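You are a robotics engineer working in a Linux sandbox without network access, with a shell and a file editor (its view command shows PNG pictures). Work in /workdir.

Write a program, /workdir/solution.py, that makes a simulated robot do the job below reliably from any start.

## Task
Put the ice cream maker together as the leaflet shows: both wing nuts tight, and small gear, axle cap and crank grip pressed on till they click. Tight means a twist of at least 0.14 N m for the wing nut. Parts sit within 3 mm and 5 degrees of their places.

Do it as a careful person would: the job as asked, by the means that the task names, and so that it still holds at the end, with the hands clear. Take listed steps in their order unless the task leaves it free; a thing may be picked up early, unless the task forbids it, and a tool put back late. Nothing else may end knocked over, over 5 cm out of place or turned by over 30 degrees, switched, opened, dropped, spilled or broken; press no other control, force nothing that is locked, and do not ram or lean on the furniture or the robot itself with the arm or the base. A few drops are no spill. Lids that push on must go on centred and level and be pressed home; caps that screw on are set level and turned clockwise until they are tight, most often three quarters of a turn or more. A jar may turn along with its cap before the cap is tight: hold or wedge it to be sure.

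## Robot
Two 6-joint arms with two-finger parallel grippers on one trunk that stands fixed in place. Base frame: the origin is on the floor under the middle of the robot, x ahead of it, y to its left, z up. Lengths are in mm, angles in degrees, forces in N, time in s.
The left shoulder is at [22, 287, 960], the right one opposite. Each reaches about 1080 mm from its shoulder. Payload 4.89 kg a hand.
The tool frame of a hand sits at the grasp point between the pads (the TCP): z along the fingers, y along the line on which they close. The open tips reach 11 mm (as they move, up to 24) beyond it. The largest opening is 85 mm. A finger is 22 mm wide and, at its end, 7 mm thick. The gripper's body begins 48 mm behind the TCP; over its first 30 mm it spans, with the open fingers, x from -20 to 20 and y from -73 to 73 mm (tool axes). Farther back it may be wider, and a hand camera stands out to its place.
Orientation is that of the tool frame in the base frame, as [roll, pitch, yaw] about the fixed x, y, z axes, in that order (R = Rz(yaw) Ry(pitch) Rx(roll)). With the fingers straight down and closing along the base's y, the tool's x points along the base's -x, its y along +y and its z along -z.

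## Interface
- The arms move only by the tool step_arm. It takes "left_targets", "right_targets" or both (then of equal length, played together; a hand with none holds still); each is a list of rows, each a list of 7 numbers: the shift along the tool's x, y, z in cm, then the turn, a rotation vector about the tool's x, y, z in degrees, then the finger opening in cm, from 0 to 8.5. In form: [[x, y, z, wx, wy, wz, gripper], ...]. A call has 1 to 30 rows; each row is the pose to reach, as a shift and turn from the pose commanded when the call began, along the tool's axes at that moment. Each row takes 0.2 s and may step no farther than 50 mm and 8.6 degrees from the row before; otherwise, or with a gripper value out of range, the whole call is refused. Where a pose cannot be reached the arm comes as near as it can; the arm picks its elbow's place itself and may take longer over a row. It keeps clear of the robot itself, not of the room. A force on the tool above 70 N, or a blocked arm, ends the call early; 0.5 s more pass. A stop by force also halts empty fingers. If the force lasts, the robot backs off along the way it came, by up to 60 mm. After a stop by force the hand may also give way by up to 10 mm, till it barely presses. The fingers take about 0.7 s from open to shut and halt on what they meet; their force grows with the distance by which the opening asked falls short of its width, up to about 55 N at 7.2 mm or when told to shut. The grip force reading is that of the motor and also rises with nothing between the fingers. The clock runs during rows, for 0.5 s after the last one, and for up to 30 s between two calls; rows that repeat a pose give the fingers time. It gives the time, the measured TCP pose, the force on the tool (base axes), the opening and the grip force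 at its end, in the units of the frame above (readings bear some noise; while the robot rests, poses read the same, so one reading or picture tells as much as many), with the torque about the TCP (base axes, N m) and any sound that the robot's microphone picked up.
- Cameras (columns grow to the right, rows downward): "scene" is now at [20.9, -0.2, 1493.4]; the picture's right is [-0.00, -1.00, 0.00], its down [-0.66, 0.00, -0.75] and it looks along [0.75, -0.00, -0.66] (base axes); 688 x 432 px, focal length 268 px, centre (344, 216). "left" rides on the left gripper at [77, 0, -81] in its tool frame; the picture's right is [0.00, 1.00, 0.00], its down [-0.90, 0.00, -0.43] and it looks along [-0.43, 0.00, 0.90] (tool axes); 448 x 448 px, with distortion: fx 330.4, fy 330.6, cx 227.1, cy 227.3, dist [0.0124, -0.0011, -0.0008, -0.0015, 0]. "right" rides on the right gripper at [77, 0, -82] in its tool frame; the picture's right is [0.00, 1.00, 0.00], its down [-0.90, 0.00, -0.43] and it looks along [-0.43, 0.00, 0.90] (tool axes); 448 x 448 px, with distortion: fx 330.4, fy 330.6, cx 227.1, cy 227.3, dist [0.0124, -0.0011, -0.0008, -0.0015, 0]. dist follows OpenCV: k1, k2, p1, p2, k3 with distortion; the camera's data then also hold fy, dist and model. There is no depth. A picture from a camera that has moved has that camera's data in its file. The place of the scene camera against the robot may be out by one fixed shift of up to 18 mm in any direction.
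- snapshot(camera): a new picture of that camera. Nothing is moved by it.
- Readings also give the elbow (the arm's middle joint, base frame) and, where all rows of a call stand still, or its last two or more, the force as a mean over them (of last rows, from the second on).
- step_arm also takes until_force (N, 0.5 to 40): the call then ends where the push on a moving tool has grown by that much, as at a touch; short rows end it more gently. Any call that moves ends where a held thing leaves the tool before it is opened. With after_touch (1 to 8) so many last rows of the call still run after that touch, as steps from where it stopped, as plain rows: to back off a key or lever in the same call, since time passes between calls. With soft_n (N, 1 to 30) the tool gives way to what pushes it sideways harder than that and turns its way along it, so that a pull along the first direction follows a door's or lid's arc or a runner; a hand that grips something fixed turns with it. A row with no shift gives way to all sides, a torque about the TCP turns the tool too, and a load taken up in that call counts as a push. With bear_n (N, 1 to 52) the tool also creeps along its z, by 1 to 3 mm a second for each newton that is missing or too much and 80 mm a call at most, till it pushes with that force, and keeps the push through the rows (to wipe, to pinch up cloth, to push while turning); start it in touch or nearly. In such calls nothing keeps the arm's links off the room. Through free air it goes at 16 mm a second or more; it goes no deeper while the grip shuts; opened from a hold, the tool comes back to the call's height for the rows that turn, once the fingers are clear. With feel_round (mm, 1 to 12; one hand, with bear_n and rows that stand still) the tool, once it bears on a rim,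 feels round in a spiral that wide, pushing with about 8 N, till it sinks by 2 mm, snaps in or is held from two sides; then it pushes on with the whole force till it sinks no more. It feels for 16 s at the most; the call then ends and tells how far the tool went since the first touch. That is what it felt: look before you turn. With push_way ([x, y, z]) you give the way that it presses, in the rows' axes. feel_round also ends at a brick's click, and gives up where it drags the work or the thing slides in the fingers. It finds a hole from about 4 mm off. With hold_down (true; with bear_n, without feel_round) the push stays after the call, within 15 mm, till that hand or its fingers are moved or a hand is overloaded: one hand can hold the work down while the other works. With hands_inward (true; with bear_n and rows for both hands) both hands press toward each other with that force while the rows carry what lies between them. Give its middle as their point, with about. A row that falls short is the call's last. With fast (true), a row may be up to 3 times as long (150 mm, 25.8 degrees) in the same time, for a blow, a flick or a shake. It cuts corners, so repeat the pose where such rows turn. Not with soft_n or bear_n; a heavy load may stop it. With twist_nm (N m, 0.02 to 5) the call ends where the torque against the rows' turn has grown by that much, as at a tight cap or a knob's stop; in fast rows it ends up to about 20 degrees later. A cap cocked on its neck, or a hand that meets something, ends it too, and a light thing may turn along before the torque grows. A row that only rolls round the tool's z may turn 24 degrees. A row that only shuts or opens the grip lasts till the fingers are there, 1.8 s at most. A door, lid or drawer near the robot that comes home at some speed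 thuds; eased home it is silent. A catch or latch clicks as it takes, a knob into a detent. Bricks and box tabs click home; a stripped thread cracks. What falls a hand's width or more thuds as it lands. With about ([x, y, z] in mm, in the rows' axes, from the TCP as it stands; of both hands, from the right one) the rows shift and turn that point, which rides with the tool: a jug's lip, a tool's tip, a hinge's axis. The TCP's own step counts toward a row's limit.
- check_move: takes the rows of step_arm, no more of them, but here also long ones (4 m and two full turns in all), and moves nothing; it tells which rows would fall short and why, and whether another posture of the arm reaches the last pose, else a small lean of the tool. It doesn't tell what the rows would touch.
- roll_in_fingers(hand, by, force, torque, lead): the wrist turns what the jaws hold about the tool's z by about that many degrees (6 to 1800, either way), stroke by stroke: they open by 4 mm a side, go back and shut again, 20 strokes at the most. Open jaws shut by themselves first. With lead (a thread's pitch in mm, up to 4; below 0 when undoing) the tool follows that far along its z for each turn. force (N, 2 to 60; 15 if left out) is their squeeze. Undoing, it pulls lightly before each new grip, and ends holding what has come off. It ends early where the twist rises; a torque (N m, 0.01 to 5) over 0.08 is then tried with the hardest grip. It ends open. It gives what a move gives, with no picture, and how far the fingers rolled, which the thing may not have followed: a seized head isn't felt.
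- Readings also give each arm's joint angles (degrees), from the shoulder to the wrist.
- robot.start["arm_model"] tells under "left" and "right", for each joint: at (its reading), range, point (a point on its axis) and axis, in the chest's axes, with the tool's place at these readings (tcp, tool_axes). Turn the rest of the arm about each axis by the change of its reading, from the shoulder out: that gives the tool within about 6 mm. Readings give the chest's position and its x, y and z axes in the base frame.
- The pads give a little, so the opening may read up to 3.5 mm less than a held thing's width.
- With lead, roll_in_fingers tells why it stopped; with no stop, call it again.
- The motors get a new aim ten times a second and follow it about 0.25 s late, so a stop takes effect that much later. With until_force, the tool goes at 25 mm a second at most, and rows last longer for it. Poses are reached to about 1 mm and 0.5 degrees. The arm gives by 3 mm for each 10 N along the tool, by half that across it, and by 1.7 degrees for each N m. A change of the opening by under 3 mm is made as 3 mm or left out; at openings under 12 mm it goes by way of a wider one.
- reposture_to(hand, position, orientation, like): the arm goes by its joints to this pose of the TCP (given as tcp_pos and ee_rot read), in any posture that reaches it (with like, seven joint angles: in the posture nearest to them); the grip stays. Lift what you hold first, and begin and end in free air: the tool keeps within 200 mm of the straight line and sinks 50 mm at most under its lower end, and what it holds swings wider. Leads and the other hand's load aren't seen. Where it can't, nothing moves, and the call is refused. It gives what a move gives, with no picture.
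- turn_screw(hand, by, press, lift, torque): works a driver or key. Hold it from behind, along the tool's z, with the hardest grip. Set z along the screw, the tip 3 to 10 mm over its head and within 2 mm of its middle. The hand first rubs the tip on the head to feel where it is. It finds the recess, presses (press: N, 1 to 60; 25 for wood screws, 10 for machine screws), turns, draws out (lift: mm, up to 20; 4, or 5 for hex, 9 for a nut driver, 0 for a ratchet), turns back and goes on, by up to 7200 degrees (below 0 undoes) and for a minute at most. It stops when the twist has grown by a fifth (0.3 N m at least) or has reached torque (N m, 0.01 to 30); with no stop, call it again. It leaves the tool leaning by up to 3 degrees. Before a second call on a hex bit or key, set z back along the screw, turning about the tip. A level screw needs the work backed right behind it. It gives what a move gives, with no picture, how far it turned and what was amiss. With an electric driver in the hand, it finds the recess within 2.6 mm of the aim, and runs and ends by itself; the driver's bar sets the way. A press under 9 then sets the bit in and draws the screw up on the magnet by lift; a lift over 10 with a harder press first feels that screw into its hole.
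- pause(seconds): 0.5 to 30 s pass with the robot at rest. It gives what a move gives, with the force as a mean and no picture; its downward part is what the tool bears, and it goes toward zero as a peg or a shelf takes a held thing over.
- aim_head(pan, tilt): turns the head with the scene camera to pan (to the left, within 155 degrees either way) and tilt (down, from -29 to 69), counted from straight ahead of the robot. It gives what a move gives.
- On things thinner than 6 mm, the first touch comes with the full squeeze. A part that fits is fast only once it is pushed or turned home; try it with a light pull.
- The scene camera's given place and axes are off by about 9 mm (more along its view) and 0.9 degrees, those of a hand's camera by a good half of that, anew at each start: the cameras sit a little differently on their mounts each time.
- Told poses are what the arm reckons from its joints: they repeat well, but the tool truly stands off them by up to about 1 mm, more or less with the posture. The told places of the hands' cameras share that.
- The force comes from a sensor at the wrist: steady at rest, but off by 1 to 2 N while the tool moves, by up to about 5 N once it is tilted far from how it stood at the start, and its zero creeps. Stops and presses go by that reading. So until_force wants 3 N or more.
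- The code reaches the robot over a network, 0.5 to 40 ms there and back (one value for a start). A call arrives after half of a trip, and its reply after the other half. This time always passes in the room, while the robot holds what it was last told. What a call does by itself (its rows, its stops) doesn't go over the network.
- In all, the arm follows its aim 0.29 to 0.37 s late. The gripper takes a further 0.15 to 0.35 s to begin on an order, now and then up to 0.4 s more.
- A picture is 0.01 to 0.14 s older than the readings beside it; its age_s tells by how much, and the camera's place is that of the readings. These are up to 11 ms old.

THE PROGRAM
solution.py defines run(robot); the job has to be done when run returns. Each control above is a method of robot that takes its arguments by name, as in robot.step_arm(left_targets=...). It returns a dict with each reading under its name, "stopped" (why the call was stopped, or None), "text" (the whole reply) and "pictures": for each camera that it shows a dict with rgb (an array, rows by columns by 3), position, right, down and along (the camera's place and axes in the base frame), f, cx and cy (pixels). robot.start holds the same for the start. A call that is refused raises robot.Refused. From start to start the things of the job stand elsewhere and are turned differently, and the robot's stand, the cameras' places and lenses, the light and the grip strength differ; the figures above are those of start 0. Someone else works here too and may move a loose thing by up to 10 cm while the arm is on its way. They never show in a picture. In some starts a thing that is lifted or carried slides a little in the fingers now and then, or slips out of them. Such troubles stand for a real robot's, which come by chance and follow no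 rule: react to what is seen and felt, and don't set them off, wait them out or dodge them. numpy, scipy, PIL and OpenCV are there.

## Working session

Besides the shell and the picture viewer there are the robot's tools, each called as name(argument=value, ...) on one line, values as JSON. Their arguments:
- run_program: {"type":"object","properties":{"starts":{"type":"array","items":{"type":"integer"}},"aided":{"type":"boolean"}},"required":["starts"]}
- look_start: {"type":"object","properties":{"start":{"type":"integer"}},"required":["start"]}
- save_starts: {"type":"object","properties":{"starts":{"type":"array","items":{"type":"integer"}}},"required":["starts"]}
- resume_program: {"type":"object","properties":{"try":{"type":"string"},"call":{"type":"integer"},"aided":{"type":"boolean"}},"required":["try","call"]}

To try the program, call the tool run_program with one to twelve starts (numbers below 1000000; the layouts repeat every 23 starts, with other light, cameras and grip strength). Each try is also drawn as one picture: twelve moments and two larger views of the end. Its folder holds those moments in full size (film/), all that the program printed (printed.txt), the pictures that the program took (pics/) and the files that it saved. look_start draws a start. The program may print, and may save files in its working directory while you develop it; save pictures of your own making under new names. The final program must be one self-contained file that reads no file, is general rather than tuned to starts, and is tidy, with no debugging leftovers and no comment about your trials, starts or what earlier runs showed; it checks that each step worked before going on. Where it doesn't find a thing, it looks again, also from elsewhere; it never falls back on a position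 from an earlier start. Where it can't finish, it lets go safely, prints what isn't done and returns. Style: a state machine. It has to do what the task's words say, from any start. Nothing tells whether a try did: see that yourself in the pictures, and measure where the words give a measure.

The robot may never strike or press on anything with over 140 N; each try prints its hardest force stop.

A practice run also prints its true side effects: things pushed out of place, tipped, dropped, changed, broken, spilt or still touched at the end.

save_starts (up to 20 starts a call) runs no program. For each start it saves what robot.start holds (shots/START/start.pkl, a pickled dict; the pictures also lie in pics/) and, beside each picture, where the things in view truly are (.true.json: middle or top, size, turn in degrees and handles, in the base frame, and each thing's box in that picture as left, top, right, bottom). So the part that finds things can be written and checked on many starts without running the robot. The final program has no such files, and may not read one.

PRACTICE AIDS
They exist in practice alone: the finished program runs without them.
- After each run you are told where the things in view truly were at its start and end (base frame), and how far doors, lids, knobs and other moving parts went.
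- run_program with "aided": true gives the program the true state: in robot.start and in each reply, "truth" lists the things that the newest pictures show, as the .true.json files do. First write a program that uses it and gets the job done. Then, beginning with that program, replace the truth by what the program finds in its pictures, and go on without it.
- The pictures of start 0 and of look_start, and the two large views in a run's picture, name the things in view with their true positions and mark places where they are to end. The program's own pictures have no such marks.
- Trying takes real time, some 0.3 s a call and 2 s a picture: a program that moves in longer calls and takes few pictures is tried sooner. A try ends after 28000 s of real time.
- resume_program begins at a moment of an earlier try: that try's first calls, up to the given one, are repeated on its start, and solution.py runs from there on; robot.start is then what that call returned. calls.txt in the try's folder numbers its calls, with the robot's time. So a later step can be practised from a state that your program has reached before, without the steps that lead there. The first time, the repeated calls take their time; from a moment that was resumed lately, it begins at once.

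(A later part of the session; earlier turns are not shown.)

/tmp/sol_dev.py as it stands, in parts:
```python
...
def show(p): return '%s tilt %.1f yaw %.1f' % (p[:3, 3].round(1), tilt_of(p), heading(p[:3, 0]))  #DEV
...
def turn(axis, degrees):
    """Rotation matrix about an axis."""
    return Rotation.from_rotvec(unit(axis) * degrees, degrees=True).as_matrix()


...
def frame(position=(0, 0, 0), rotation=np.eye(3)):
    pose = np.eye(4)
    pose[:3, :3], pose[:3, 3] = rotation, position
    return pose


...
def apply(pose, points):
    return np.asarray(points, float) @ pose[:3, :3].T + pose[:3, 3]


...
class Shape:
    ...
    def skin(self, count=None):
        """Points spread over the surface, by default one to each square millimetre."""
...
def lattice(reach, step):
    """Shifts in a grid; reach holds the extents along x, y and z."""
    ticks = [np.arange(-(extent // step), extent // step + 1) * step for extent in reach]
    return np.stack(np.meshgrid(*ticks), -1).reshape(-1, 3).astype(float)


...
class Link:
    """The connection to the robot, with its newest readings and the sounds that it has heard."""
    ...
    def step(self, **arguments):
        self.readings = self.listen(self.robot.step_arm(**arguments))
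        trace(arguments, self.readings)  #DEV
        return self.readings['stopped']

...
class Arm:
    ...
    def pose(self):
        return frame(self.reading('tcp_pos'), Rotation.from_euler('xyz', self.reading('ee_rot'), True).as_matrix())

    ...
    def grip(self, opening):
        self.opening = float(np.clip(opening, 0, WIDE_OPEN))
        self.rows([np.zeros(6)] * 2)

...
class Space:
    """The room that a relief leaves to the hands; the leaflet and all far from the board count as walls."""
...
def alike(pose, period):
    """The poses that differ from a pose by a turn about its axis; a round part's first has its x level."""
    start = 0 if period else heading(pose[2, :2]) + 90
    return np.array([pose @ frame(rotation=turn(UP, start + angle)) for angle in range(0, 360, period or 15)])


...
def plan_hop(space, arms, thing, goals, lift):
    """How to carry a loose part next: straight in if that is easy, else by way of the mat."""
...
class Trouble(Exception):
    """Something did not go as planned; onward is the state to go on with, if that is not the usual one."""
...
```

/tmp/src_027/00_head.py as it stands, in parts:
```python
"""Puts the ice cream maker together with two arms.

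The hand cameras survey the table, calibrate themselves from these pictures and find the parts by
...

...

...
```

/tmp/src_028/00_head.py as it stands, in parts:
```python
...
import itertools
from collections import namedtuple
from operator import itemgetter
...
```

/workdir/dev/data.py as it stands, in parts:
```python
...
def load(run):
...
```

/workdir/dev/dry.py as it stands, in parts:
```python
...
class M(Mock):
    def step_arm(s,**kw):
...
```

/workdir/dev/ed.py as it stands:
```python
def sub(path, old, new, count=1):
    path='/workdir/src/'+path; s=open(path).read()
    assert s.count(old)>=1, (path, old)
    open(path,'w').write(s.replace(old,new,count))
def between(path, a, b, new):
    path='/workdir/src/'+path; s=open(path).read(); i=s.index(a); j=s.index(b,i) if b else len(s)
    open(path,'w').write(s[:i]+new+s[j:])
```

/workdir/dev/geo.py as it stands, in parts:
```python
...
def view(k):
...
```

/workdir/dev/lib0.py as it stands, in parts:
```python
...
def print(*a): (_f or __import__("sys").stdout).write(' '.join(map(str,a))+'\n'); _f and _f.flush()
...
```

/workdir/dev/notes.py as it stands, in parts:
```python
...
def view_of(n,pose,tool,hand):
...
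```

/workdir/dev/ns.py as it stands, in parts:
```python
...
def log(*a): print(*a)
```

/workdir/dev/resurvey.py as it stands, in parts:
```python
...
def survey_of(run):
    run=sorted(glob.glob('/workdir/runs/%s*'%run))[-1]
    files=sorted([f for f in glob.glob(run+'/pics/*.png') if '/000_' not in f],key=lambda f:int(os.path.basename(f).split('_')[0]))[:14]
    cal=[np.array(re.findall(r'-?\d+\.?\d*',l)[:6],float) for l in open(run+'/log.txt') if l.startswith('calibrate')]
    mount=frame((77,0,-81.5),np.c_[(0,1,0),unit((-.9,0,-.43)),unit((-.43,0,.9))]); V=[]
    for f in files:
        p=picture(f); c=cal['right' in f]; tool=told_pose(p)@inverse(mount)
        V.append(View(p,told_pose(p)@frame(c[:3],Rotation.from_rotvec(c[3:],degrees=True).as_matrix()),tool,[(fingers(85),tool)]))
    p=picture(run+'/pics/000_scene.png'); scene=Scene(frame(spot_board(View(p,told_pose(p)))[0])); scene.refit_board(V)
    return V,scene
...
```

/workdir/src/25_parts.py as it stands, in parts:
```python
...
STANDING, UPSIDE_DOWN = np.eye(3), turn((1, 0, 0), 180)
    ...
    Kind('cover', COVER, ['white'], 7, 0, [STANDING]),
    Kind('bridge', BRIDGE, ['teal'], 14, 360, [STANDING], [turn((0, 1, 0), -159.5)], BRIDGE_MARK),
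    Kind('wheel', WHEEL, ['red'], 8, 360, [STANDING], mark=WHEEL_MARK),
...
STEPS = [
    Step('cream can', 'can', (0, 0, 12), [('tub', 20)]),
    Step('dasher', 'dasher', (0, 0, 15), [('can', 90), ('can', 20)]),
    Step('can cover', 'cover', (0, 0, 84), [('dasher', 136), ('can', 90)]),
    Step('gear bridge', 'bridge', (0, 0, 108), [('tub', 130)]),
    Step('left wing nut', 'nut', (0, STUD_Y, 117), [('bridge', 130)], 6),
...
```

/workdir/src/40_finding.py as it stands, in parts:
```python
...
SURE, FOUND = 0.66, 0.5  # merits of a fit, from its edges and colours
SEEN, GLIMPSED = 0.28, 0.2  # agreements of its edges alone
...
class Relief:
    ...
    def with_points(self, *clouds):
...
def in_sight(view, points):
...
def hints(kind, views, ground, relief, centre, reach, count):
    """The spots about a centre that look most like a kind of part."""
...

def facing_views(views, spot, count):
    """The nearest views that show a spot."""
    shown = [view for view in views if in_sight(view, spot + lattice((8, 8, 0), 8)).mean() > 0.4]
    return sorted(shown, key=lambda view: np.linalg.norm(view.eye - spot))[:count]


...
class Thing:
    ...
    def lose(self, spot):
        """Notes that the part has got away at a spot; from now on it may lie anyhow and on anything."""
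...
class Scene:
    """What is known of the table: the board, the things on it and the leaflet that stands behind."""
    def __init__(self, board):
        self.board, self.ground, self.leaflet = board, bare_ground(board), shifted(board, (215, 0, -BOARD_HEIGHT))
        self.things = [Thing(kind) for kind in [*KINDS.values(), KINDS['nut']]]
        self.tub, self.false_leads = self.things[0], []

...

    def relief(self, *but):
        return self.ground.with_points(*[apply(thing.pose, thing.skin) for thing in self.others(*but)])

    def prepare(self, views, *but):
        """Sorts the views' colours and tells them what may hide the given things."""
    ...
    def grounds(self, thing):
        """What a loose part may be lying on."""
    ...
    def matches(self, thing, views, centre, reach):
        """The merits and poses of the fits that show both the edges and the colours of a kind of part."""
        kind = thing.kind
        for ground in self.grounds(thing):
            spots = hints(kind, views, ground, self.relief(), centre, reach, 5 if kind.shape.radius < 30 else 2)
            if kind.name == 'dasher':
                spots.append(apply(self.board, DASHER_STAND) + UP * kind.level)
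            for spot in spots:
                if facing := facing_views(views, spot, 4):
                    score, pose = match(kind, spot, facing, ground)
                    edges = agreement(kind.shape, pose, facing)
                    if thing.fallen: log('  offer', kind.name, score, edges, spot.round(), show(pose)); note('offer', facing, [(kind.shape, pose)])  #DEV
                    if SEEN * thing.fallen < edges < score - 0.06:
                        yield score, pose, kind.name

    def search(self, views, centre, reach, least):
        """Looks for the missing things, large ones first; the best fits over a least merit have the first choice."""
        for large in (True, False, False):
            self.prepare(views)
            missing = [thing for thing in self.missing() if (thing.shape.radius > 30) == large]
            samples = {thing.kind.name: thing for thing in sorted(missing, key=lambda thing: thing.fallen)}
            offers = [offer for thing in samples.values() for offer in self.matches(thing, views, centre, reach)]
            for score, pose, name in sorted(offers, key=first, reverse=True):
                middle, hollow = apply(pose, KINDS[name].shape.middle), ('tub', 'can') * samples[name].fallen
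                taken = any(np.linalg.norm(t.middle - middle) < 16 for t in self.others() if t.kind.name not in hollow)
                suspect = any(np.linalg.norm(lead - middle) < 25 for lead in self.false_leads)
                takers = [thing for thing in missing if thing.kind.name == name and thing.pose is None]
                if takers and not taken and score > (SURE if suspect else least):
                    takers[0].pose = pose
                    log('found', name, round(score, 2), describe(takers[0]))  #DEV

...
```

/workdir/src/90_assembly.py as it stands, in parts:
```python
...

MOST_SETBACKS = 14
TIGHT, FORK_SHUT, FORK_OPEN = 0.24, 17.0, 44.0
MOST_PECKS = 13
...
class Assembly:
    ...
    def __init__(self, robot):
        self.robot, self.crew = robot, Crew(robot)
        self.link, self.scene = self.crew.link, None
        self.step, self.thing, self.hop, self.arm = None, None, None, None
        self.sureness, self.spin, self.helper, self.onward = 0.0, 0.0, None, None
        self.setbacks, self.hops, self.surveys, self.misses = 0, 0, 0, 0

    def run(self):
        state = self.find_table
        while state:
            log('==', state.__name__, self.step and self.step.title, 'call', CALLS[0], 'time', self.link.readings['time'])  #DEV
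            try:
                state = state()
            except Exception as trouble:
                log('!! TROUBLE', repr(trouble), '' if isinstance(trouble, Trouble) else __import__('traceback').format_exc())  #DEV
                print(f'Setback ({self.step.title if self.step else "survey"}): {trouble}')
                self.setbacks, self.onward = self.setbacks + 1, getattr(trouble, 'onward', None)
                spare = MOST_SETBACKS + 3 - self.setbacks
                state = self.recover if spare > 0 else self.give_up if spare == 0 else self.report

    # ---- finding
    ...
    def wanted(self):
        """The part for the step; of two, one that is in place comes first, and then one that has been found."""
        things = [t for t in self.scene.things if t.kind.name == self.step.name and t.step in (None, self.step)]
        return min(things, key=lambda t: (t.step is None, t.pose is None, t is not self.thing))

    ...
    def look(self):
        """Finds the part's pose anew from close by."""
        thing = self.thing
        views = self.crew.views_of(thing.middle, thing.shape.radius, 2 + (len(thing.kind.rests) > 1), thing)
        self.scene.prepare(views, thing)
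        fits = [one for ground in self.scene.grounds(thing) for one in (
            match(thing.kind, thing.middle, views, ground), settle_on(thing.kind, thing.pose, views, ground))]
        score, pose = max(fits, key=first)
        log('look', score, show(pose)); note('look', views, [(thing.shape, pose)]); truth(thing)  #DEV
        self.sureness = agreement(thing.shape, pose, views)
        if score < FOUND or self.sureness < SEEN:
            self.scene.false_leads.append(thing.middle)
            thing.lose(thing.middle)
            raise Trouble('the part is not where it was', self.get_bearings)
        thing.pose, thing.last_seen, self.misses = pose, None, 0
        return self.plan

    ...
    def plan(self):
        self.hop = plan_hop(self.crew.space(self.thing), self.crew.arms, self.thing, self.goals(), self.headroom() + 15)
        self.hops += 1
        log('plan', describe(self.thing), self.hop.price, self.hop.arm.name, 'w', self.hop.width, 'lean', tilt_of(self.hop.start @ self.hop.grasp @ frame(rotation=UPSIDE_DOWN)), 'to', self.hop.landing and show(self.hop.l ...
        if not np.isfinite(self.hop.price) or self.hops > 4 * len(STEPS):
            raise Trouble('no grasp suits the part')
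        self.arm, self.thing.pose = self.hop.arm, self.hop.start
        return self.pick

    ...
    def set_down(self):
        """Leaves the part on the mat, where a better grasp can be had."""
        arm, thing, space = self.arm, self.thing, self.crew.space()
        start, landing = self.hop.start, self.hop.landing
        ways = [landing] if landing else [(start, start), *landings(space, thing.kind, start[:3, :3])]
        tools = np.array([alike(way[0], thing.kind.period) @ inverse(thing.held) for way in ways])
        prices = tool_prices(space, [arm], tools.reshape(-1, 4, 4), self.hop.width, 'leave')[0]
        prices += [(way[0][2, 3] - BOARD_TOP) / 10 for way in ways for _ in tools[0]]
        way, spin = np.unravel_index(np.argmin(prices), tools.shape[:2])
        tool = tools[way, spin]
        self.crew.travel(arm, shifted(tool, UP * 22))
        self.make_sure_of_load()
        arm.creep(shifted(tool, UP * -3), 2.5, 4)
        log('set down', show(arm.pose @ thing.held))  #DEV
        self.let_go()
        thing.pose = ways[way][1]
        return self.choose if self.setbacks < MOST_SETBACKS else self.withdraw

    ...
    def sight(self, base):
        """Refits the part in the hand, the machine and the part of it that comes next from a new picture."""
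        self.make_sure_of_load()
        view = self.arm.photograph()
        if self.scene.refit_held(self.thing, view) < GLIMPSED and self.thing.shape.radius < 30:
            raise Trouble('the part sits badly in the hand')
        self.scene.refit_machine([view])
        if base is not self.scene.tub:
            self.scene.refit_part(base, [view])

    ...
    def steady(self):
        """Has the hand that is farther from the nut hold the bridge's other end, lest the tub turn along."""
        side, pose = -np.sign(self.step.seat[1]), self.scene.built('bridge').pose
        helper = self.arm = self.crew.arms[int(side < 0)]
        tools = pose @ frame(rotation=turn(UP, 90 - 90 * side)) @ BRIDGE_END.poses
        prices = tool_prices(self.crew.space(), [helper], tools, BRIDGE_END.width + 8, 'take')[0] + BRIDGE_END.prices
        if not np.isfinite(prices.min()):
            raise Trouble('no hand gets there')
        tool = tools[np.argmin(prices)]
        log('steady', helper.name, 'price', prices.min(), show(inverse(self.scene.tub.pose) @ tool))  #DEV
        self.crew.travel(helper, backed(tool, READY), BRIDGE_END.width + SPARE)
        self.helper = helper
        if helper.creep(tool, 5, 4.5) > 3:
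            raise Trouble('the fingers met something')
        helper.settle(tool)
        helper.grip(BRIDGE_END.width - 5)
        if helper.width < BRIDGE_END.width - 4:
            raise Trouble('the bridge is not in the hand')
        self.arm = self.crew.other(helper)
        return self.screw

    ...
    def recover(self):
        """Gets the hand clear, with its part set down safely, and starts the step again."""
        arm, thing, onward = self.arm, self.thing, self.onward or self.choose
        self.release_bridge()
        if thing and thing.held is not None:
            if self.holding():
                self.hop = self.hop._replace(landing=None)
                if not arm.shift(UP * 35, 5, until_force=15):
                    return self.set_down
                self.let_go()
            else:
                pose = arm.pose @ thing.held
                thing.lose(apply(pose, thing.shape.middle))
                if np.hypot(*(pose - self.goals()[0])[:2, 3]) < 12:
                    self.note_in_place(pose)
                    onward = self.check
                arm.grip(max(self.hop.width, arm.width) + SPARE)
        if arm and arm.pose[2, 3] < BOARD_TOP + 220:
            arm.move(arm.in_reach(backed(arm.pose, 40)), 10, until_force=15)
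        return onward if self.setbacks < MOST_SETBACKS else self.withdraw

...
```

resume_program(try="032_start223", call=213, aided=true)

```text
start 223: the program ran to its end; ended at 496 s after 13 calls; force stops 0; side effects: ic tub is still touched; ic bridge is still touched; ic nut1 is still touched; picture: runs/033_start223/film.png
truly, at the start (base frame, mm): cream can middle [926.0, 116.0, 798.0], turned 75.0 degrees; dasher middle [725.0, 120.0, 820.0], turned -90.0 degrees; can cover middle [898.0, 232.0, 770.0], turned 96.0 degrees; gear bridge middle [863.0, -388.0, 783.0], turned 129.0 degrees; flanged bush middle [792.0, 217.0, 767.0], turned -180.0 degrees; wheel spacer middle [878.0, 313.0, 763.0], turned 66.0 degrees; crank wheel middle [764.0, -200.0, 774.0], turned 163.0 degrees; wing nut middle [760.0, 89.0, 766.0], turned 76.0 degrees; wing nut middle [648.0, 341.0, 766.0], turned -179.0 degrees; small gear middle [784.0, -418.0, 764.0], turned -26.0 degrees; axle cap middle [680.0, -335.0, 767.0], turned -90.0 degrees; crank grip middle [727.0, -340.0, 770.0], turned -124.0 degrees; ice cream maker work board middle [790.0, -50.0, 774.0], turned -90.0 degrees
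truly, at the end (base frame, mm): cream can middle [838.0, -49.0, 810.0], turned 73.0 degrees; dasher middle [838.0, -49.0, 835.0], turned 90.0 degrees; can cover middle [838.0, -49.0, 854.0], turned 127.0 degrees; gear bridge middle [860.0, -49.0, 886.0], turned -90.0 degrees; flanged bush middle [792.0, 217.0, 767.0], turned -180.0 degrees; wheel spacer middle [878.0, 313.0, 763.0], turned 66.0 degrees; crank wheel middle [764.0, -200.0, 774.0], turned 163.0 degrees; wing nut middle [838.0, 24.0, 885.0], turned 0.0 degrees; wing nut middle [650.0, 341.0, 766.0], turned -179.0 degrees; small gear middle [784.0, -418.0, 764.0], turned -26.0 degrees; axle cap middle [680.0, -335.0, 767.0], turned -90.0 degrees; crank grip middle [731.0, -343.0, 770.0], turned -46.0 degrees; ice cream maker tub middle [839.0, -50.0, 824.0], turned -90.0 degrees; ice cream maker work board middle [790.0, -50.0, 774.0], turned -90.0 degrees; ice cream maker leaflet middle [1138.0, -7.0, 883.0], turned -85.0 degrees; herb stand work board middle [875.0, -50.0, 513.0], turned -90.0 degrees
start 484.0 R [838.9, -138.1, 876.4] [-2.3, 1.1, 1.1] [-0.17, -0.03, 0.08] 54.1 L [0.0, -0.7, 0.2] 0.0  []
shut 486.0 R [838.9, -138.0, 876.4] [-4.4, 0.7, 2.2] [-0.15, -0.02, 0.34] 54.1 L [1.0, -1.0, 0.4] 0.02  []
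0 486.9 R [838.9, -138.0, 876.4] [0.7, 2.1, 0.9] [-0.25, -0.1, -0.53] 54.1 L [-0.3, 0.0, 0.4] 0.03  []
1 487.7 R [838.9, -139.1, 876.9] [-1.9, -0.5, 0.9] [-0.11, -0.14, -0.08] 54.1 L [-0.7, -0.4, 0.4] 0.03  []
2 488.5 R [838.9, -139.0, 876.9] [-0.3, -0.2, 0.4] [-0.17, -0.21, -0.52] 54.1 L [-0.4, 0.2, 0.6] 0.01  []
3 489.3 R [838.8, -138.8, 876.9] [-1.4, -0.7, 0.9] [-0.2, -0.18, -0.37] 54.1 L [0.4, 0.3, 0.3] 0.02  []
4 490.1 R [838.8, -138.8, 876.9] [-1.2, -0.8, 1.0] [-0.14, -0.1, -0.17] 54.1 L [0.5, 0.7, -0.1] 0.01  []
5 490.9 R [838.9, -138.6, 876.8] [-1.2, 0.2, 0.9] [-0.18, -0.17, -0.31] 54.1 L [-1.8, 2.3, 0.1] 0.03  []
6 491.8 R [839.0, -138.6, 876.8] [-4.2, -1.5, 2.8] [-0.12, 0.0, 0.44] 54.1 L [0.3, 3.0, 0.2] 0.01  []
7 492.6 R [839.0, -138.6, 876.8] [0.9, 0.3, 0.2] [-0.13, -0.16, -0.62] 54.1 L [-1.1, 2.5, 0.1] 0.07  []
8 493.7 R [839.0, -138.6, 876.7] [-1.4, 1.1, 1.1] [-0.12, -0.03, 0.18] 54.1 L [0.6, -0.1, 0.6] -0.13 stopped in row 1 (left hand): the torque grew by the amount asked; the commanded pose is now the measured one []
9 494.5 R [839.0, -138.6, 876.7] [1.5, 2.4, 0.3] [-0.14, -0.16, -0.64] 54.1 L [-1.8, 0.4, 0.4] -0.21 stopped in row 1 (left hand): the torque grew by the amount asked; the commanded pose is now the measured one []
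10 495.4 R [839.0, -138.6, 876.7] [0.7, 2.2, 0.4] [-0.15, -0.14, -0.47] 54.1 L [-1.2, 0.0, 0.7] -0.19 stopped in row 1 (left hand): the torque grew by the amount asked; the commanded pose is now the measured one []
11 496.2 R [839.0, -138.7, 876.7] [0.8, 2.2, 0.4] [-0.17, -0.09, -0.26] 54.1 L [-0.7, -0.3, 0.2] -0.23 stopped in row 1 (left hand): the torque grew by the amount asked; the commanded pose is now the measured one []
```

```bash
cd /workdir && cat > solution.py <<'E'
import numpy as np
def run(robot):
    def p(tag, rs):
        F = np.array([r['right_wrist_force'] + r['right_ft_torque'] for r in rs])
        print(tag, 'w', rs[-1]['right_width'], rs[-1]['right_gripper_force'], 'mean', F.mean(0).round(2), 'sd', F.std(0).round(2), [r['stopped'][:60] for r in rs if r['stopped']])
    for left in (4.4, 0):
        for w in (4.84, 5.2, 5.5, 6.4, 5.3):
            robot.step_arm(right_targets=[[0] * 6 + [w]] * 2)
            robot.step_arm(left_targets=[[0] * 6 + [left]] * 2)
            p((left, w), [robot.step_arm(left_targets=[[0, 0, 0, 0, 0, 1.5 * (-1) ** k, left]]) for k in range(8)])
E
```

```text
(no output)
```

resume_program(try="032_start223", call=213, aided=true)

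```text
start 223: the program ran to its end; ended at 576 s after 100 calls; force stops 0; side effects: ic tub is still touched; ic bridge is still touched; ic nut1 is still touched; picture: runs/034_start223/film.png
truly, at the start (base frame, mm): cream can middle [926.0, 116.0, 798.0], turned 75.0 degrees; dasher middle [725.0, 120.0, 820.0], turned -90.0 degrees; can cover middle [898.0, 232.0, 770.0], turned 96.0 degrees; gear bridge middle [863.0, -388.0, 783.0], turned 129.0 degrees; flanged bush middle [792.0, 217.0, 767.0], turned -180.0 degrees; wheel spacer middle [878.0, 313.0, 763.0], turned 66.0 degrees; crank wheel middle [764.0, -200.0, 774.0], turned 163.0 degrees; wing nut middle [760.0, 89.0, 766.0], turned 76.0 degrees; wing nut middle [648.0, 341.0, 766.0], turned -179.0 degrees; small gear middle [784.0, -418.0, 764.0], turned -26.0 degrees; axle cap middle [680.0, -335.0, 767.0], turned -90.0 degrees; crank grip middle [727.0, -340.0, 770.0], turned -124.0 degrees; ice cream maker work board middle [790.0, -50.0, 774.0], turned -90.0 degrees
truly, at the end (base frame, mm): cream can middle [839.0, -49.0, 810.0], turned 70.0 degrees; can cover middle [840.0, -50.0, 854.0], turned 124.0 degrees; gear bridge middle [860.0, -51.0, 887.0], turned -90.0 degrees; flanged bush middle [792.0, 217.0, 767.0], turned -180.0 degrees; crank wheel middle [764.0, -200.0, 774.0], turned 163.0 degrees; wing nut middle [838.0, 24.0, 886.0], turned 90.0 degrees; small gear middle [784.0, -418.0, 764.0], turned -26.0 degrees; axle cap middle [680.0, -335.0, 767.0], turned -90.0 degrees; crank grip middle [731.0, -343.0, 770.0], turned -46.0 degrees; ice cream maker tub middle [839.0, -50.0, 824.0], turned -89.0 degrees; ice cream maker work board middle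 [790.0, -50.0, 774.0], turned -90.0 degrees; ice cream maker leaflet middle [1138.0, -7.0, 883.0], turned -85.0 degrees; herb stand work board middle [875.0, -50.0, 513.0], turned -90.0 degrees
(4.4, 4.84) w 54.1 25.8 mean [-1.5   1.72  1.12 -0.18 -0.07 -0.17] sd [1.66 0.57 0.53 0.03 0.07 0.38] []
(4.4, 5.2) w 54.1 21.7 mean [-1.42  1.81  1.03 -0.15 -0.06 -0.  ] sd [1.37 0.44 0.53 0.03 0.06 0.27] []
(4.4, 5.5) w 54.7 0.0 mean [-0.84  2.06  0.49 -0.15 -0.08 -0.14] sd [0.11 0.12 0.09 0.01 0.01 0.01] []
(4.4, 6.4) w 63.9 0.0 mean [-0.9   1.99  0.35 -0.13 -0.08 -0.14] sd [0.14 0.12 0.09 0.01 0.01 0.02] []
(4.4, 5.3) w 54.1 4.4 mean [-0.88  1.94  0.34 -0.14 -0.09 -0.15] sd [0.07 0.14 0.13 0.02 0.02 0.02] []
(0, 4.84) w 54.1 25.8 mean [-1.35  2.42  0.78 -0.11 -0.08 -0.14] sd [1.58 0.6  0.59 0.03 0.05 0.35] []
(0, 5.2) w 54.1 21.4 mean [-0.74  0.49  0.68 -0.16 -0.04 -0.06] sd [0.51 0.65 0.29 0.06 0.02 0.08] []
(0, 5.5) w 54.7 0.0 mean [-0.94  1.84  0.55 -0.13 -0.09 -0.16] sd [0.07 0.15 0.12 0.02 0.   0.01] []
(0, 6.4) w 63.9 0.2 mean [-0.96  1.86  0.55 -0.13 -0.09 -0.16] sd [0.09 0.1  0.09 0.02 0.01 0.01] []
(0, 5.3) w 54.1 4.9 mean [-1.49  1.55  0.85 -0.12 -0.08 -0.15] sd [0.42 0.33 0.22 0.03 0.02 0.07] []
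```

```bash
cd /workdir && python3 - <<'E'
exec(open('/workdir/dev/ed.py').read())
sub('90_assembly.py', """            raise Trouble('the bridge is not in the hand')
""", """            raise Trouble('the bridge is not in the hand')
        helper.grip(helper.width - 0.5)
""")
import glob,re,collections,numpy as np
S=collections.defaultdict(list)
for run in sorted(glob.glob('runs/02[7-9]_*')+glob.glob('runs/03[12]_*')):
    L=open(run+'/log.txt').read().splitlines(); step=None
    for i,l in enumerate(L):
        if l.startswith('=='): step=' '.join(l.split()[2:-4])
        if l.startswith('held'):
            S[step].append((float(l.split()[1]),run[5:],i+1,l.split('#')[-1]))
for k,v in S.items():
    v.sort(); s=np.array([x[0] for x in v]); print(k,len(v),'pct',np.percentile(s,[5,25,50]).round(2),[ (a,b[:3]+'_'+b[9:],d) for a,b,c,d in v[:6]])
E
grep -n "^look\|^plan\|^found\|TROUBLE\|^check\|^seated\|^set down" runs/032_start245/log.txt | sed -n 30,66p | cut -c1-125
```

```text
cream can 125 pct [0.19 0.27 0.37] [(0.15, '032_236', '20'), (0.16, '029_188', '6'), (0.17, '029_188', '2'), (0.17, '029_188', '4'), (0.18, '028_172', '2'), (0.19, '027_167', '2')]
dasher 118 pct [0.2  0.28 0.32] [(0.17, '032_238', '10'), (0.18, '029_184', '10'), (0.19, '031_209', '10'), (0.2, '027_164', '10'), (0.2, '028_170', '11'), (0.2, '031_209', '13')]
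can cover 63 pct [0.35 0.44 0.51] [(0.29, '029_179', '20'), (0.31, '027_154', '20'), (0.35, '028_174', '23'), (0.35, '028_176', '21'), (0.35, '031_202', '28'), (0.36, '027_154', '26')]
gear bridge 60 pct [0.27 0.41 0.48] [(0.07, '028_176', '30'), (0.1, '032_228', '33'), (0.24, '032_242', '27'), (0.27, '032_236', '56'), (0.3, '031_200', '27'), (0.33, '032_232', '27')]
left wing nut 70 pct [0.32 0.42 0.47] [(0.18, '032_232', '35'), (0.24, '028_154', '41'), (0.27, '027_164', '41'), (0.3, '028_164', '37'), (0.34, '028_173', '35'), (0.35, '029_187', '39')]
right wing nut 65 pct [0.3  0.4  0.45] [(0.21, '028_173', '64'), (0.22, '028_173', '67'), (0.25, '027_139', '48'), (0.3, '032_241', '50'), (0.31, '032_232', '81'), (0.33, '027_163', '48')]
flanged bush 62 pct [0.39 0.44 0.48] [(0.32, '031_200', '83'), (0.32, '032_236', '126'), (0.32, '032_245', '104'), (0.39, '028_170', '80'), (0.39, '029_183', '60'), (0.4, '028_176', '64')]
wheel spacer 56 pct [0.38 0.47 0.53] [(0.27, '029_183', '67'), (0.28, '029_179', '64'), (0.33, '028_175', '78'), (0.39, '028_174', '72'), (0.4, '028_171', '79'), (0.41, '027_168', '82')]
small gear 54 pct [0.49 0.59 0.64] [(0.46, '029_181', '73'), (0.47, '029_177', '84'), (0.48, '027_154', '98'), (0.49, '028_154', '83'), (0.5, '029_184', '73'), (0.53, '028_170', '94')]
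crank wheel 57 pct [0.36 0.42 0.49] [(0.09, '028_175', '100'), (0.35, '028_163', '82'), (0.35, '029_181', '82'), (0.36, '027_154', '107'), (0.36, '028_154', '92'), (0.37, '027_155', '97')]
axle cap 66 pct [0.34 0.47 0.53] [(0.28, '029_179', '90'), (0.31, '028_175', '107'), (0.32, '029_183', '89'), (0.34, '027_154', '118'), (0.36, '028_154', '98'), (0.39, '028_170', '109')]
crank grip 52 pct [0.25 0.35 0.42] [(0.19, '028_164', '138'), (0.24, '032_242', '117'), (0.25, '027_167', '101'), (0.25, '029_182', '103'), (0.28, '027_155', '113'), (0.28, '032_238', '119')]
189:plan [899.  284.8 778.7] tilt 0.0 yaw -149.7 roll 0 1.3 left w 9.4 lean 24.02 to None
210:seated 108.03 of 108
217:check 0.59 off [ 0.42 -0.31 -0.24] tilt 0.16 yaw 0.34 #32
225:look 0.87 [843.8 225.7 765.7] tilt 88.5 yaw -39.7 #33
228:plan [838.2 218.8 765.9] tilt 88.5 yaw -39.7 roll -17 14.7 left w 10.0 lean 12.0 to [910.2 279.7 766.4] tilt 88.0 yaw -30
242:set down [910.6 280.1 765.8] tilt 88.1 yaw -30.1
251:look 0.89 [908.9 280.6 765.8] tilt 89.1 yaw -28.4 #35
254:plan [904.6 272.8 765.9] tilt 89.1 yaw -28.4 roll 18 12.37 left w 9.2 lean 17.99 to [918.9 448.6 766.4] tilt 88.0 yaw 0.0
268:set down [919.8 448.6 765.9] tilt 88.0 yaw -0.1
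276:look 0.82 [922.5 448.6 765.9] tilt 89.6 yaw -1.8 #37
279:plan [922.3 439.6 765.9] tilt 89.6 yaw -1.8 roll -19 10.56 left w 10.0 lean 49.12 to [920.3 444.2 762.2] tilt 24.0 yaw -3
287:!! TROUBLE Trouble('the part is not in the hand') 
297:look 0.78 [710.6 423.2 765.7] tilt 88.9 yaw -113.6 #39
300:plan [702.5 426.9 765.9] tilt 88.9 yaw -113.6 roll 20 8.57 left w 9.2 lean 17.8 to [919.  438.9 762.2] tilt 24.0 yaw 180.
313:set down [918.9 439.1 774.2] tilt 24.0 yaw 179.9
322:look 0.88 [921.3 451.8 766. ] tilt 91.2 yaw -6.5 #41
325:plan [920.4 442.9 765.8] tilt 91.2 yaw -6.5 roll 18 8.79 left w 9.2 lean 18.0 to [755.3 157.4 762.2] tilt 24.0 yaw 150.0
332:!! TROUBLE Trouble('the fingers met something') 
340:look 0.9 [921.4 451.7 765.9] tilt 90.4 yaw -6.2 #43
343:plan [920.4 442.8 765.8] tilt 90.4 yaw -6.2 roll 18 10.72 left w 9.2 lean 16.27 to [919.  438.9 762.2] tilt 24.0 yaw 180.
351:!! TROUBLE Trouble('the fingers met something') 
359:look 0.91 [921.2 451.7 765.7] tilt 89.6 yaw -5.4 #45
362:plan [920.3 442.8 765.8] tilt 89.6 yaw -5.4 roll 17 12.31 left w 9.2 lean 17.23 to [918.9 448.6 766.4] tilt 88.0 yaw 0.0
369:!! TROUBLE Trouble('the fingers met something') 
377:look 0.86 [921.4 451.7 765.6] tilt 88.6 yaw -6.5 #47
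380:plan [920.3 442.8 765.8] tilt 88.6 yaw -6.5 roll 17 12.49 left w 9.2 lean 14.57 to [919.  438.9 762.2] tilt 24.0 yaw 180.
387:!! TROUBLE Trouble('the fingers met something') 
395:look 0.88 [921.3 451.9 765.7] tilt 89.5 yaw -5.8 #49
398:plan [920.4 443.  765.8] tilt 89.5 yaw -5.8 roll 17 13.17 left w 9.2 lean 27.95 to [763.4  33.9 766.4] tilt 88.0 yaw -90.
406:!! TROUBLE Trouble('the fingers met something') 
414:look 0.86 [921.2 451.7 765.7] tilt 89.4 yaw -6.0 #51
417:plan [920.2 442.8 765.8] tilt 89.4 yaw -6.0 roll 18 13.33 left w 9.2 lean 28.68 to [756.6 166.8 766.4] tilt 88.0 yaw 0.0
424:!! TROUBLE Trouble('the fingers met something') 
432:look 0.9 [921.5 451.7 765.7] tilt 88.5 yaw -6.4 #53
435:plan [920.4 442.9 765.9] tilt 88.5 yaw -6.4 roll 17 14.24 left w 9.2 lean 17.33 to [918.9 448.6 766.4] tilt 88.0 yaw 0.0
443:!! TROUBLE Trouble('the fingers met something') 
451:look 0.89 [921.4 451.7 765.6] tilt 88.3 yaw -6.4 #55
```

```bash
cd /workdir && python3 - <<'E'
exec(open('/workdir/dev/ed.py').read())
A='90_assembly.py'
sub(A, '''of two, one that is in place comes first, and then one that has been found."""''', '''of two, one in place comes first, then the one begun with, then one that is found."""''')
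sub(A, "(t.step is None, t.pose is None, t is not self.thing))", "(t.step is None, t is not self.thing, t.pose is None))")
sub(A, "< GLIMPSED and self.thing.shape.radius < 30:", "< GLIMPSED and self.step.name not in ('can', 'dasher'):")
sub(A, '''            self.scene.false_leads.append(thing.middle)
            thing.lose(thing.middle)
            raise Trouble('the part is not where it was', self.get_bearings)
''', '''            self.scene.doubt(thing)
            raise Trouble('the part is not where it was', self.get_bearings)
''')
sub(A, '''        if not np.isfinite(self.hop.price) or self.hops > 4 * len(STEPS):
            raise Trouble('no grasp suits the part')
''', '''        if not np.isfinite(self.hop.price) or self.hops[self.step.title] > 2 * MOST_SETBACKS:
            self.scene.doubt(self.thing)
            raise Trouble('no grasp suits the part')
''')
sub(A, "        self.hops += 1\n", "        self.hops[self.step.title] += 1\n")
sub(A, "self.setbacks, self.hops, self.surveys, self.misses = 0, 0, 0, 0", "self.setbacks, self.hops, self.surveys, self.misses = Counter(), Counter(), 0, 0")
sub(A, '''                print(f'Setback ({self.step.title if self.step else "survey"}): {trouble}')
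                self.setbacks, self.onward = self.setbacks + 1, getattr(trouble, 'onward', None)
                spare = MOST_SETBACKS + 3 - self.setbacks
                state = self.recover if spare > 0 else self.give_up if spare == 0 else self.report
''', '''                print(f'Setback ({self.title()}): {trouble}')
                self.setbacks[self.title()] += 1
                self.onward, spare = getattr(trouble, 'onward', None), self.tries_left() + 3
                state = self.recover if spare > 0 else self.give_up if spare == 0 else self.report

    def title(self):
        return self.step.title if self.step else 'survey'

    def tries_left(self):
        return MOST_SETBACKS - self.setbacks[self.title()]
''')
sub(A, "return self.choose if self.setbacks < MOST_SETBACKS else self.withdraw", "return self.choose if self.tries_left() > 0 else self.withdraw")
sub(A, "return onward if self.setbacks < MOST_SETBACKS else self.withdraw", "return onward if self.tries_left() > 0 else self.withdraw")
sub(A, "MOST_SETBACKS = 14\n", "MOST_SETBACKS = 12  # for each step\n")
sub('00_head.py', "import namedtuple", "import Counter, namedtuple")
F='40_finding.py'
sub(F, '''        kind = thing.kind
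        for ground in self.grounds(thing):
            spots = hints(kind, views, ground, self.relief(), centre, reach, 5 if kind.shape.radius < 30 else 2)
''', '''        kind, taken = thing.kind, self.relief().with_points(apply(self.leaflet, LEAFLET.skin(40000)))
        for ground in self.grounds(thing):
            spots = hints(kind, views, ground, taken, centre, reach, 5 if kind.shape.radius < 30 else 2)
''')
sub(F, '''                    if SEEN * thing.fallen < edges < score - 0.06:
                        yield score, pose, kind.name
''', '''                    suspect = any(np.linalg.norm(lead - apply(pose, kind.shape.middle)) < 25 for lead in self.doubts)
                    if SEEN * thing.fallen < edges < score - 0.06:
                        yield score - suspect * (SURE - FOUND), pose, kind.name
''')
sub(F, '''                suspect = any(np.linalg.norm(lead - middle) < 25 for lead in self.false_leads)
''', '')
sub(F, "score > (SURE if suspect else least):", "score > least:")
sub(F, "self.tub, self.false_leads = self.things[0], []", "self.tub, self.doubts = self.things[0], []")
sub(F, '''    def relief(self, *but):
''', '''    def doubt(self, thing):
        """Counts a part as lost, and whatever is found in its place as suspect."""
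        self.doubts.append(thing.middle)
        thing.lose(thing.middle)

    def relief(self, *but):
''')
E
grep -n "false_leads" src/*; grep -n "offer" runs/032_start228/log.txt | sed -n 1,16p | cut -c1-130 | tail -9
```

```text
245:  offer bridge 0.29 0.18 [926. -74. 779.] [951.2 -52.9 770. ] tilt 6.5 yaw 179.1 #40
263:  offer bridge 0.34 0.26 [966. -80. 773.] [975.8 -47.3 766.3] tilt 126.7 yaw -158.3 #41
264:  offer bridge 0.2 0.09 [1002.   26.  764.] [979.9   8.4 758. ] tilt 13.4 yaw 156.3 #42
265:  offer bridge 0.91 0.7 [908.  -4. 869.] [938.5 -13.1 878.6] tilt 151.7 yaw 4.8 #43
266:  offer bridge 0.27 0.18 [926. -74. 779.] [955.1 -49.2 767.2] tilt 11.3 yaw -170.9 #44
321:  offer bridge 0.24 0.13 [1072. -134.  764.] [1053.5 -109.7  761.7] tilt 142.5 yaw 114.3 #49
322:  offer bridge 0.51 0.51 [1082.  164.  764.] [1083.8  150.2  767.8] tilt 158.8 yaw 0.0 #50
323:  offer bridge 0.54 0.19 [902.  -4. 874.] [895.3   2.3 869.7] tilt 4.1 yaw -2.4 #51
324:  offer bridge 0.29 0.16 [924. -74. 786.] [950.5 -46.6 768.7] tilt 4.5 yaw 174.8 #52
```

```bash
cd /workdir && sed -n '/^def agreement/,/^def calib/p' src/30_vision.py | head -120; S=330 python3 dev/notes.py 032_start228 43
```

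```text
def agreement(shape, pose, views):
    """The share of a shape's lines that lie on edges in the views."""
    hits, count = 0.0, 12
    for view in views:
        points, pixels, normals = view.outline(shape, pose, 400)
        if len(points) > 3:
            offsets, trust = view.edges_near(pixels, normals, 2)
            hits, count = hits + trust @ np.exp(-offsets ** 2), count + len(points)
    return hits / count


def slide(shape, pose, views, shifts, count=60):
    """How well a shape's lines meet edges after each of many small shifts."""
    total, seen = np.zeros(len(shifts)), 8
    for view in views:
        points, _, normals = view.outline(shape, pose, count)
        if len(points) < 4:
            continue
        xx, xy, yy = np.moveaxis(look_up(view.lines, view.project(points[:, None] + shifts)[0]), -1, 0)
        nx, ny = normals.T[..., None]
        total, seen = total + ((xx - yy) * (nx * nx - ny * ny) + 4 * xy * nx * ny).sum(axis=0), seen + len(points)
    return total / seen


def track(shape, pose, views, play, shifts, turned_poses=(), doubts=(0.06, 0.06), **how):
    """Refits a pose, and gives its agreement; one that is shifted or turned far must be better by doubts."""
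    slid = [(slide(shape, start, views, shifts), start) for start in (pose, *turned_poses)]
    fits = [(fit(shape, pose, views, play, count=240, **how), 0)]
    for scores, start in sorted(slid, key=lambda pair: -pair[0].max())[:3]:
        far = fit(shape, shifted(start, shifts[np.argmax(scores)]), views, np.multiply(play, 3), count=240, **how)
        fits.append((far, doubts[start is not pose]))
    rated = [(agreement(shape, one, views), doubt, one) for one, doubt in fits]
    log('    track', np.array([r[:2] for r in rated]).T.round(2).tolist()) if doubts[0] > 0.1 else 0  #DEV
    score, _, pose = max(rated, key=lambda rating: rating[0] - rating[1])
    return score, pose


def spun(pose, axis, angles, about):
    return [turned(pose, turn(axis, angle), about) for angle in angles]


def lattice(reach, step):
    """Shifts in a grid; reach holds the extents along x, y and z."""
    ticks = [np.arange(-(extent // step), extent // step + 1) * step for extent in reach]
    return np.stack(np.meshgrid(*ticks), -1).reshape(-1, 3).astype(float)


def calibrate(views):
```

View /tmp/n.png

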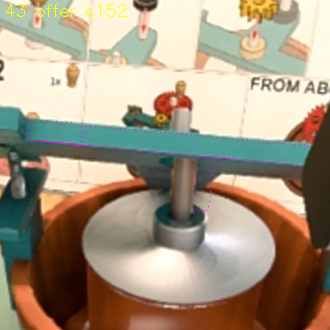

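```bash
cd /workdir && cat > dev/replay.py <<'E'
"""exec after setting sys.argv=['x',RUN]: scene_at(n_built), views_of_notes(range)"""
exec(open('/workdir/dev/notes.py').read())
import re
def nums(l): return np.array(re.findall(r'-?\d+\.?\d*',l),float)
def scene_at(n):
    L=open(run+'/log.txt').read().splitlines(); b=nums([l for l in L if l.startswith('board')][0])
    scene=Scene(frame(b[:3],turn(UP,b[4]))); scene.leaflet=frame(b[5:8],turn(UP,b[9])); m=nums([l for l in L if l.startswith('machine')][0])
    scene.tub.pose=frame(m[1:4],turn(UP,m[5]))
    for st in STEPS[:n]:
        t=next(t for t in scene.things if t.kind.name==st.name and not t.step); t.step=st; t.pose=scene.tub.pose@frame(st.seat)
    return scene
def views_in(ks):
    got={vw[0][0]:vw for k in ks for vw in N[k][2]}
    return [view_of(*got[c]) for c in sorted(got)]
E
cat > /tmp/t6.py <<'E'
import sys; sys.argv=['x','032_start228']
exec(open('/workdir/dev/replay.py').read())
def note(*a): pass
for hang in (0,1):
  for ks in (range(37,41),range(41,45)):
    scene=scene_at(3); th=next(t for t in scene.things if t.kind.name=='bridge'); th.lose(None)
    if hang: th.kind=th.kind._replace(rests=[*th.kind.rests,turn((0,1,0),42)])
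    V=views_in(ks); scene.prepare(V); print(hang,len(V)); list(scene.matches(th,V,scene.tub.pose[:3,3],(150,150)))
E
python3 - <<'E'
exec(open('/workdir/dev/ed.py').read())
F='40_finding.py'
sub(F,'''def facing_views(views, spot, count):
    """The nearest views that show a spot."""
    shown = [view for view in views if in_sight(view, spot + lattice((8, 8, 0), 8)).mean() > 0.4]
    return sorted(shown, key=lambda view: np.linalg.norm(view.eye - spot))[:count]
''','''def facing_views(views, spot, radius):
    """The four nearest views that show a thing of some radius at a spot."""
    shown = [view for view in views if in_sight(view, spot + lattice((1, 1, 0), 1) * max(8, radius / 3)).mean() > 0.4]
    return sorted(shown, key=lambda view: np.linalg.norm(view.eye - spot))[:4]
''')
sub(F,"facing_views(views, spot, 4)","facing_views(views, spot, kind.shape.radius)")
E
python3 /tmp/t6.py | cut -c1-120
```

```text
0 3
  offer bridge 0.24706573152293043 0.20438096530875244 [1037.  148.  764.] [1055.   132.6  755.3] tilt 4.3 yaw -1.4
  offer bridge 0.43482238652554417 0.294933813018795 [1037. -150.  764.] [1020.5 -164.6  760.8] tilt 133.3 yaw -4.4
  offer bridge 0.4123832371753053 0.22081681472727938 [909.  -6. 867.] [939.6  16.4 838.1] tilt 3.9 yaw -178.6
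  offer bridge 0.33516138502106074 0.20803126024387714 [923. -76. 779.] [952.9 -53.5 778.2] tilt 5.8 yaw 93.7
0 5
  offer bridge 0.2148969462134077 0.15125896713229517 [941. -82. 773.] [965.1 -50.8 753.8] tilt 0.8 yaw -179.3
  offer bridge 0.18864342058391642 0.17741742471474253 [1037.  -24.  764.] [1073.1  -22.7  768. ] tilt 159.5 yaw 179.9
  offer bridge 0.39031195522243717 0.15222826112993737 [911. -24. 866.] [946.1 -17.1 851.8] tilt 0.6 yaw 163.3
  offer bridge 0.17554926220132033 0.087066180062404 [903. -88. 773.] [899.  -69.1 794.1] tilt 155.2 yaw 47.8
1 3
  offer bridge 0.3282878774178056 0.43236405919841225 [1037.  148.  764.] [1028.6  128.7  785.3] tilt 39.9 yaw -14.0
  offer bridge 0.43482238652554417 0.294933813018795 [1037. -150.  764.] [1020.5 -164.6  760.8] tilt 133.3 yaw -4.4
  offer bridge 1.0528015872947225 0.6359892539064588 [909.  -6. 867.] [893.    2.6 889.3] tilt 41.3 yaw 4.7
  offer bridge 0.33516138502106074 0.20803126024387714 [923. -76. 779.] [952.9 -53.5 778.2] tilt 5.8 yaw 93.7
1 5
  offer bridge 0.2148969462134077 0.15125896713229517 [941. -82. 773.] [965.1 -50.8 753.8] tilt 0.8 yaw -179.3
  offer bridge 0.2901198547111993 0.4264406655028193 [1037.  -24.  764.] [1023.9   -5.2  801.3] tilt 48.0 yaw 8.2
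  offer bridge 0.9688502900137761 0.5906257145187064 [911. -24. 866.] [892.1   2.7 889.8] tilt 40.8 yaw 4.6
  offer bridge 0.20858764381854383 0.09341155337673275 [903. -88. 773.] [934.4 -57.7 813.4] tilt 39.9 yaw 171.9
```

```bash
cd /workdir && python3 - <<'E'
exec(open('/workdir/dev/ed.py').read())
sub('25_parts.py', "[STANDING], [turn((0, 1, 0), -159.5)], BRIDGE_MARK)", "[STANDING], [turn((0, 1, 0), 42), turn((0, 1, 0), -159.5)], BRIDGE_MARK)")
E
cat > /tmp/t7.py <<'E'
import sys; sys.argv=['x','032_start228']
exec(open('/workdir/dev/replay.py').read())
class R: start=pickle.load(open('/workdir/shots/0/start.pkl','rb'))
arms=[Arm(Link(R),h) for h in('left','right')]
scene=scene_at(3); th=next(t for t in scene.things if t.kind.name=='bridge'); th.lose(None)
th.pose=frame((893,2.6,889.3),turn(UP,4.7)@turn((0,1,0),41.3)); st=STEPS[3]
goals=alike(scene.tub.pose@frame(st.seat),360)
hop=plan_hop(Space(scene.relief(th),scene.board,scene.leaflet),arms,th,goals,45); print(hop.price,hop.arm.name,hop.width,show(hop.start@hop.grasp),hop.landing and show(hop.landing[0]))
E
python3 /tmp/t7.py; awk 'length>120' src/*.py | grep -v "#DEV" | cut -c1-140; grep -n "^look\|^plan\|^found\|TROUBLE\|^check\|^seated\|^set down\|^peck" runs/032_start236/log.txt | sed -n 14,50p | cut -c1-125
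```

```text
14.083712259493405 right 28.0 [884.7 -78.4 930.3] tilt 163.1 yaw -10.0 [ 789.3 -224.1  759.1] tilt 0.0 yaw -30.0
40:look 0.54 [890.2 203.9 758.6] tilt 0.1 yaw -4.0 #0
43:plan [890.2 203.9 797.7] tilt 0.1 yaw -4.0 roll -0 0.71 left w 4.5 lean 15.98 to None
53:!! TROUBLE Trouble('the part has slipped out of the hand') 
86:!! TROUBLE Trouble('something is missing') 
119:found can 0.61 [860.4 220.6 797.6] tilt 0.1 yaw 3.0 roll 0
127:look 0.56 [859.8 219.5 758.2] tilt 0.0 yaw -0.7 #18
130:plan [859.8 219.5 797.3] tilt 0.0 yaw -0.7 roll -0 0.76 left w 4.5 lean 16.03 to None
153:peck 0 off [-0.61 -0.76] foot 24.28 gate 20
157:peck 1 off [-0.72 -1.07] foot 22.7 gate 20
166:peck 2 off [-0.09 -0.38] foot 23.92 gate 20
170:peck 3 off [-0.3  -0.56] foot 23.51 gate 20
174:peck 4 off [0.19 0.42] foot 24.39 gate 20
178:peck 5 off [0.5  1.36] foot 24.25 gate 20
188:peck 6 off [0.28 0.12] foot 23.98 gate 20
192:peck 7 off [ 0.03 -0.66] foot 22.81 gate 20
196:peck 8 off [0.28 0.02] foot 23.4 gate 20
200:peck 9 off [0.52 1.02] foot 22.74 gate 20
204:peck 10 off [1.38 0.66] foot 22.48 gate 20
208:peck 11 off [0.64 1.22] foot 21.75 gate 20
212:peck 12 off [-0.46  1.88] foot 21.55 gate 20
215:!! TROUBLE Trouble('the part finds no way in') 
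223:set down [859.3 220.5 768. ] tilt 0.4 yaw 24.9
232:look 0.53 [862.6 220.2 758.3] tilt 0.0 yaw 0.0 #28
235:plan [862.6 220.2 797.4] tilt 0.0 yaw 0.0 roll -0 0.69 left w 4.5 lean 16.03 to None
258:peck 0 off [-0.03  0.42] foot 11.82 gate 20
259:seated 11.82 of 12
266:check 0.6 off [1.01 0.49 0.49] tilt 1.21 yaw 89.74 #36
272:look 0.65 [774.4 221.2 757.9] tilt 0.5 yaw 0.5 #37
275:plan [774.8 221.  818.4] tilt 0.5 yaw 0.5 roll -0 1.14 left w 9.6 lean 24.43 to None
301:peck 0 off [-0.02  0.41] foot 25.87 gate 90
303:peck 0 off [ 0.05 -0.63] foot 13.89 gate 20
304:seated 13.89 of 15
311:check 0.42 off [ 0.75  1.12 -0.55] tilt 0.35 yaw 1.68 #46
317:look 0.75 [915.8 434.8 758.2] tilt 0.1 yaw -3.2 #47
320:plan [915.8 434.8 768.9] tilt 0.1 yaw -3.2 roll 0 1.86 left w 23.6 lean 16.02 to None
337:peck 0 off [ 0.22 -0.01] foot 95.78 gate 136
339:peck 0 off [-0.21 -0.36] foot 84.28 gate 90
```

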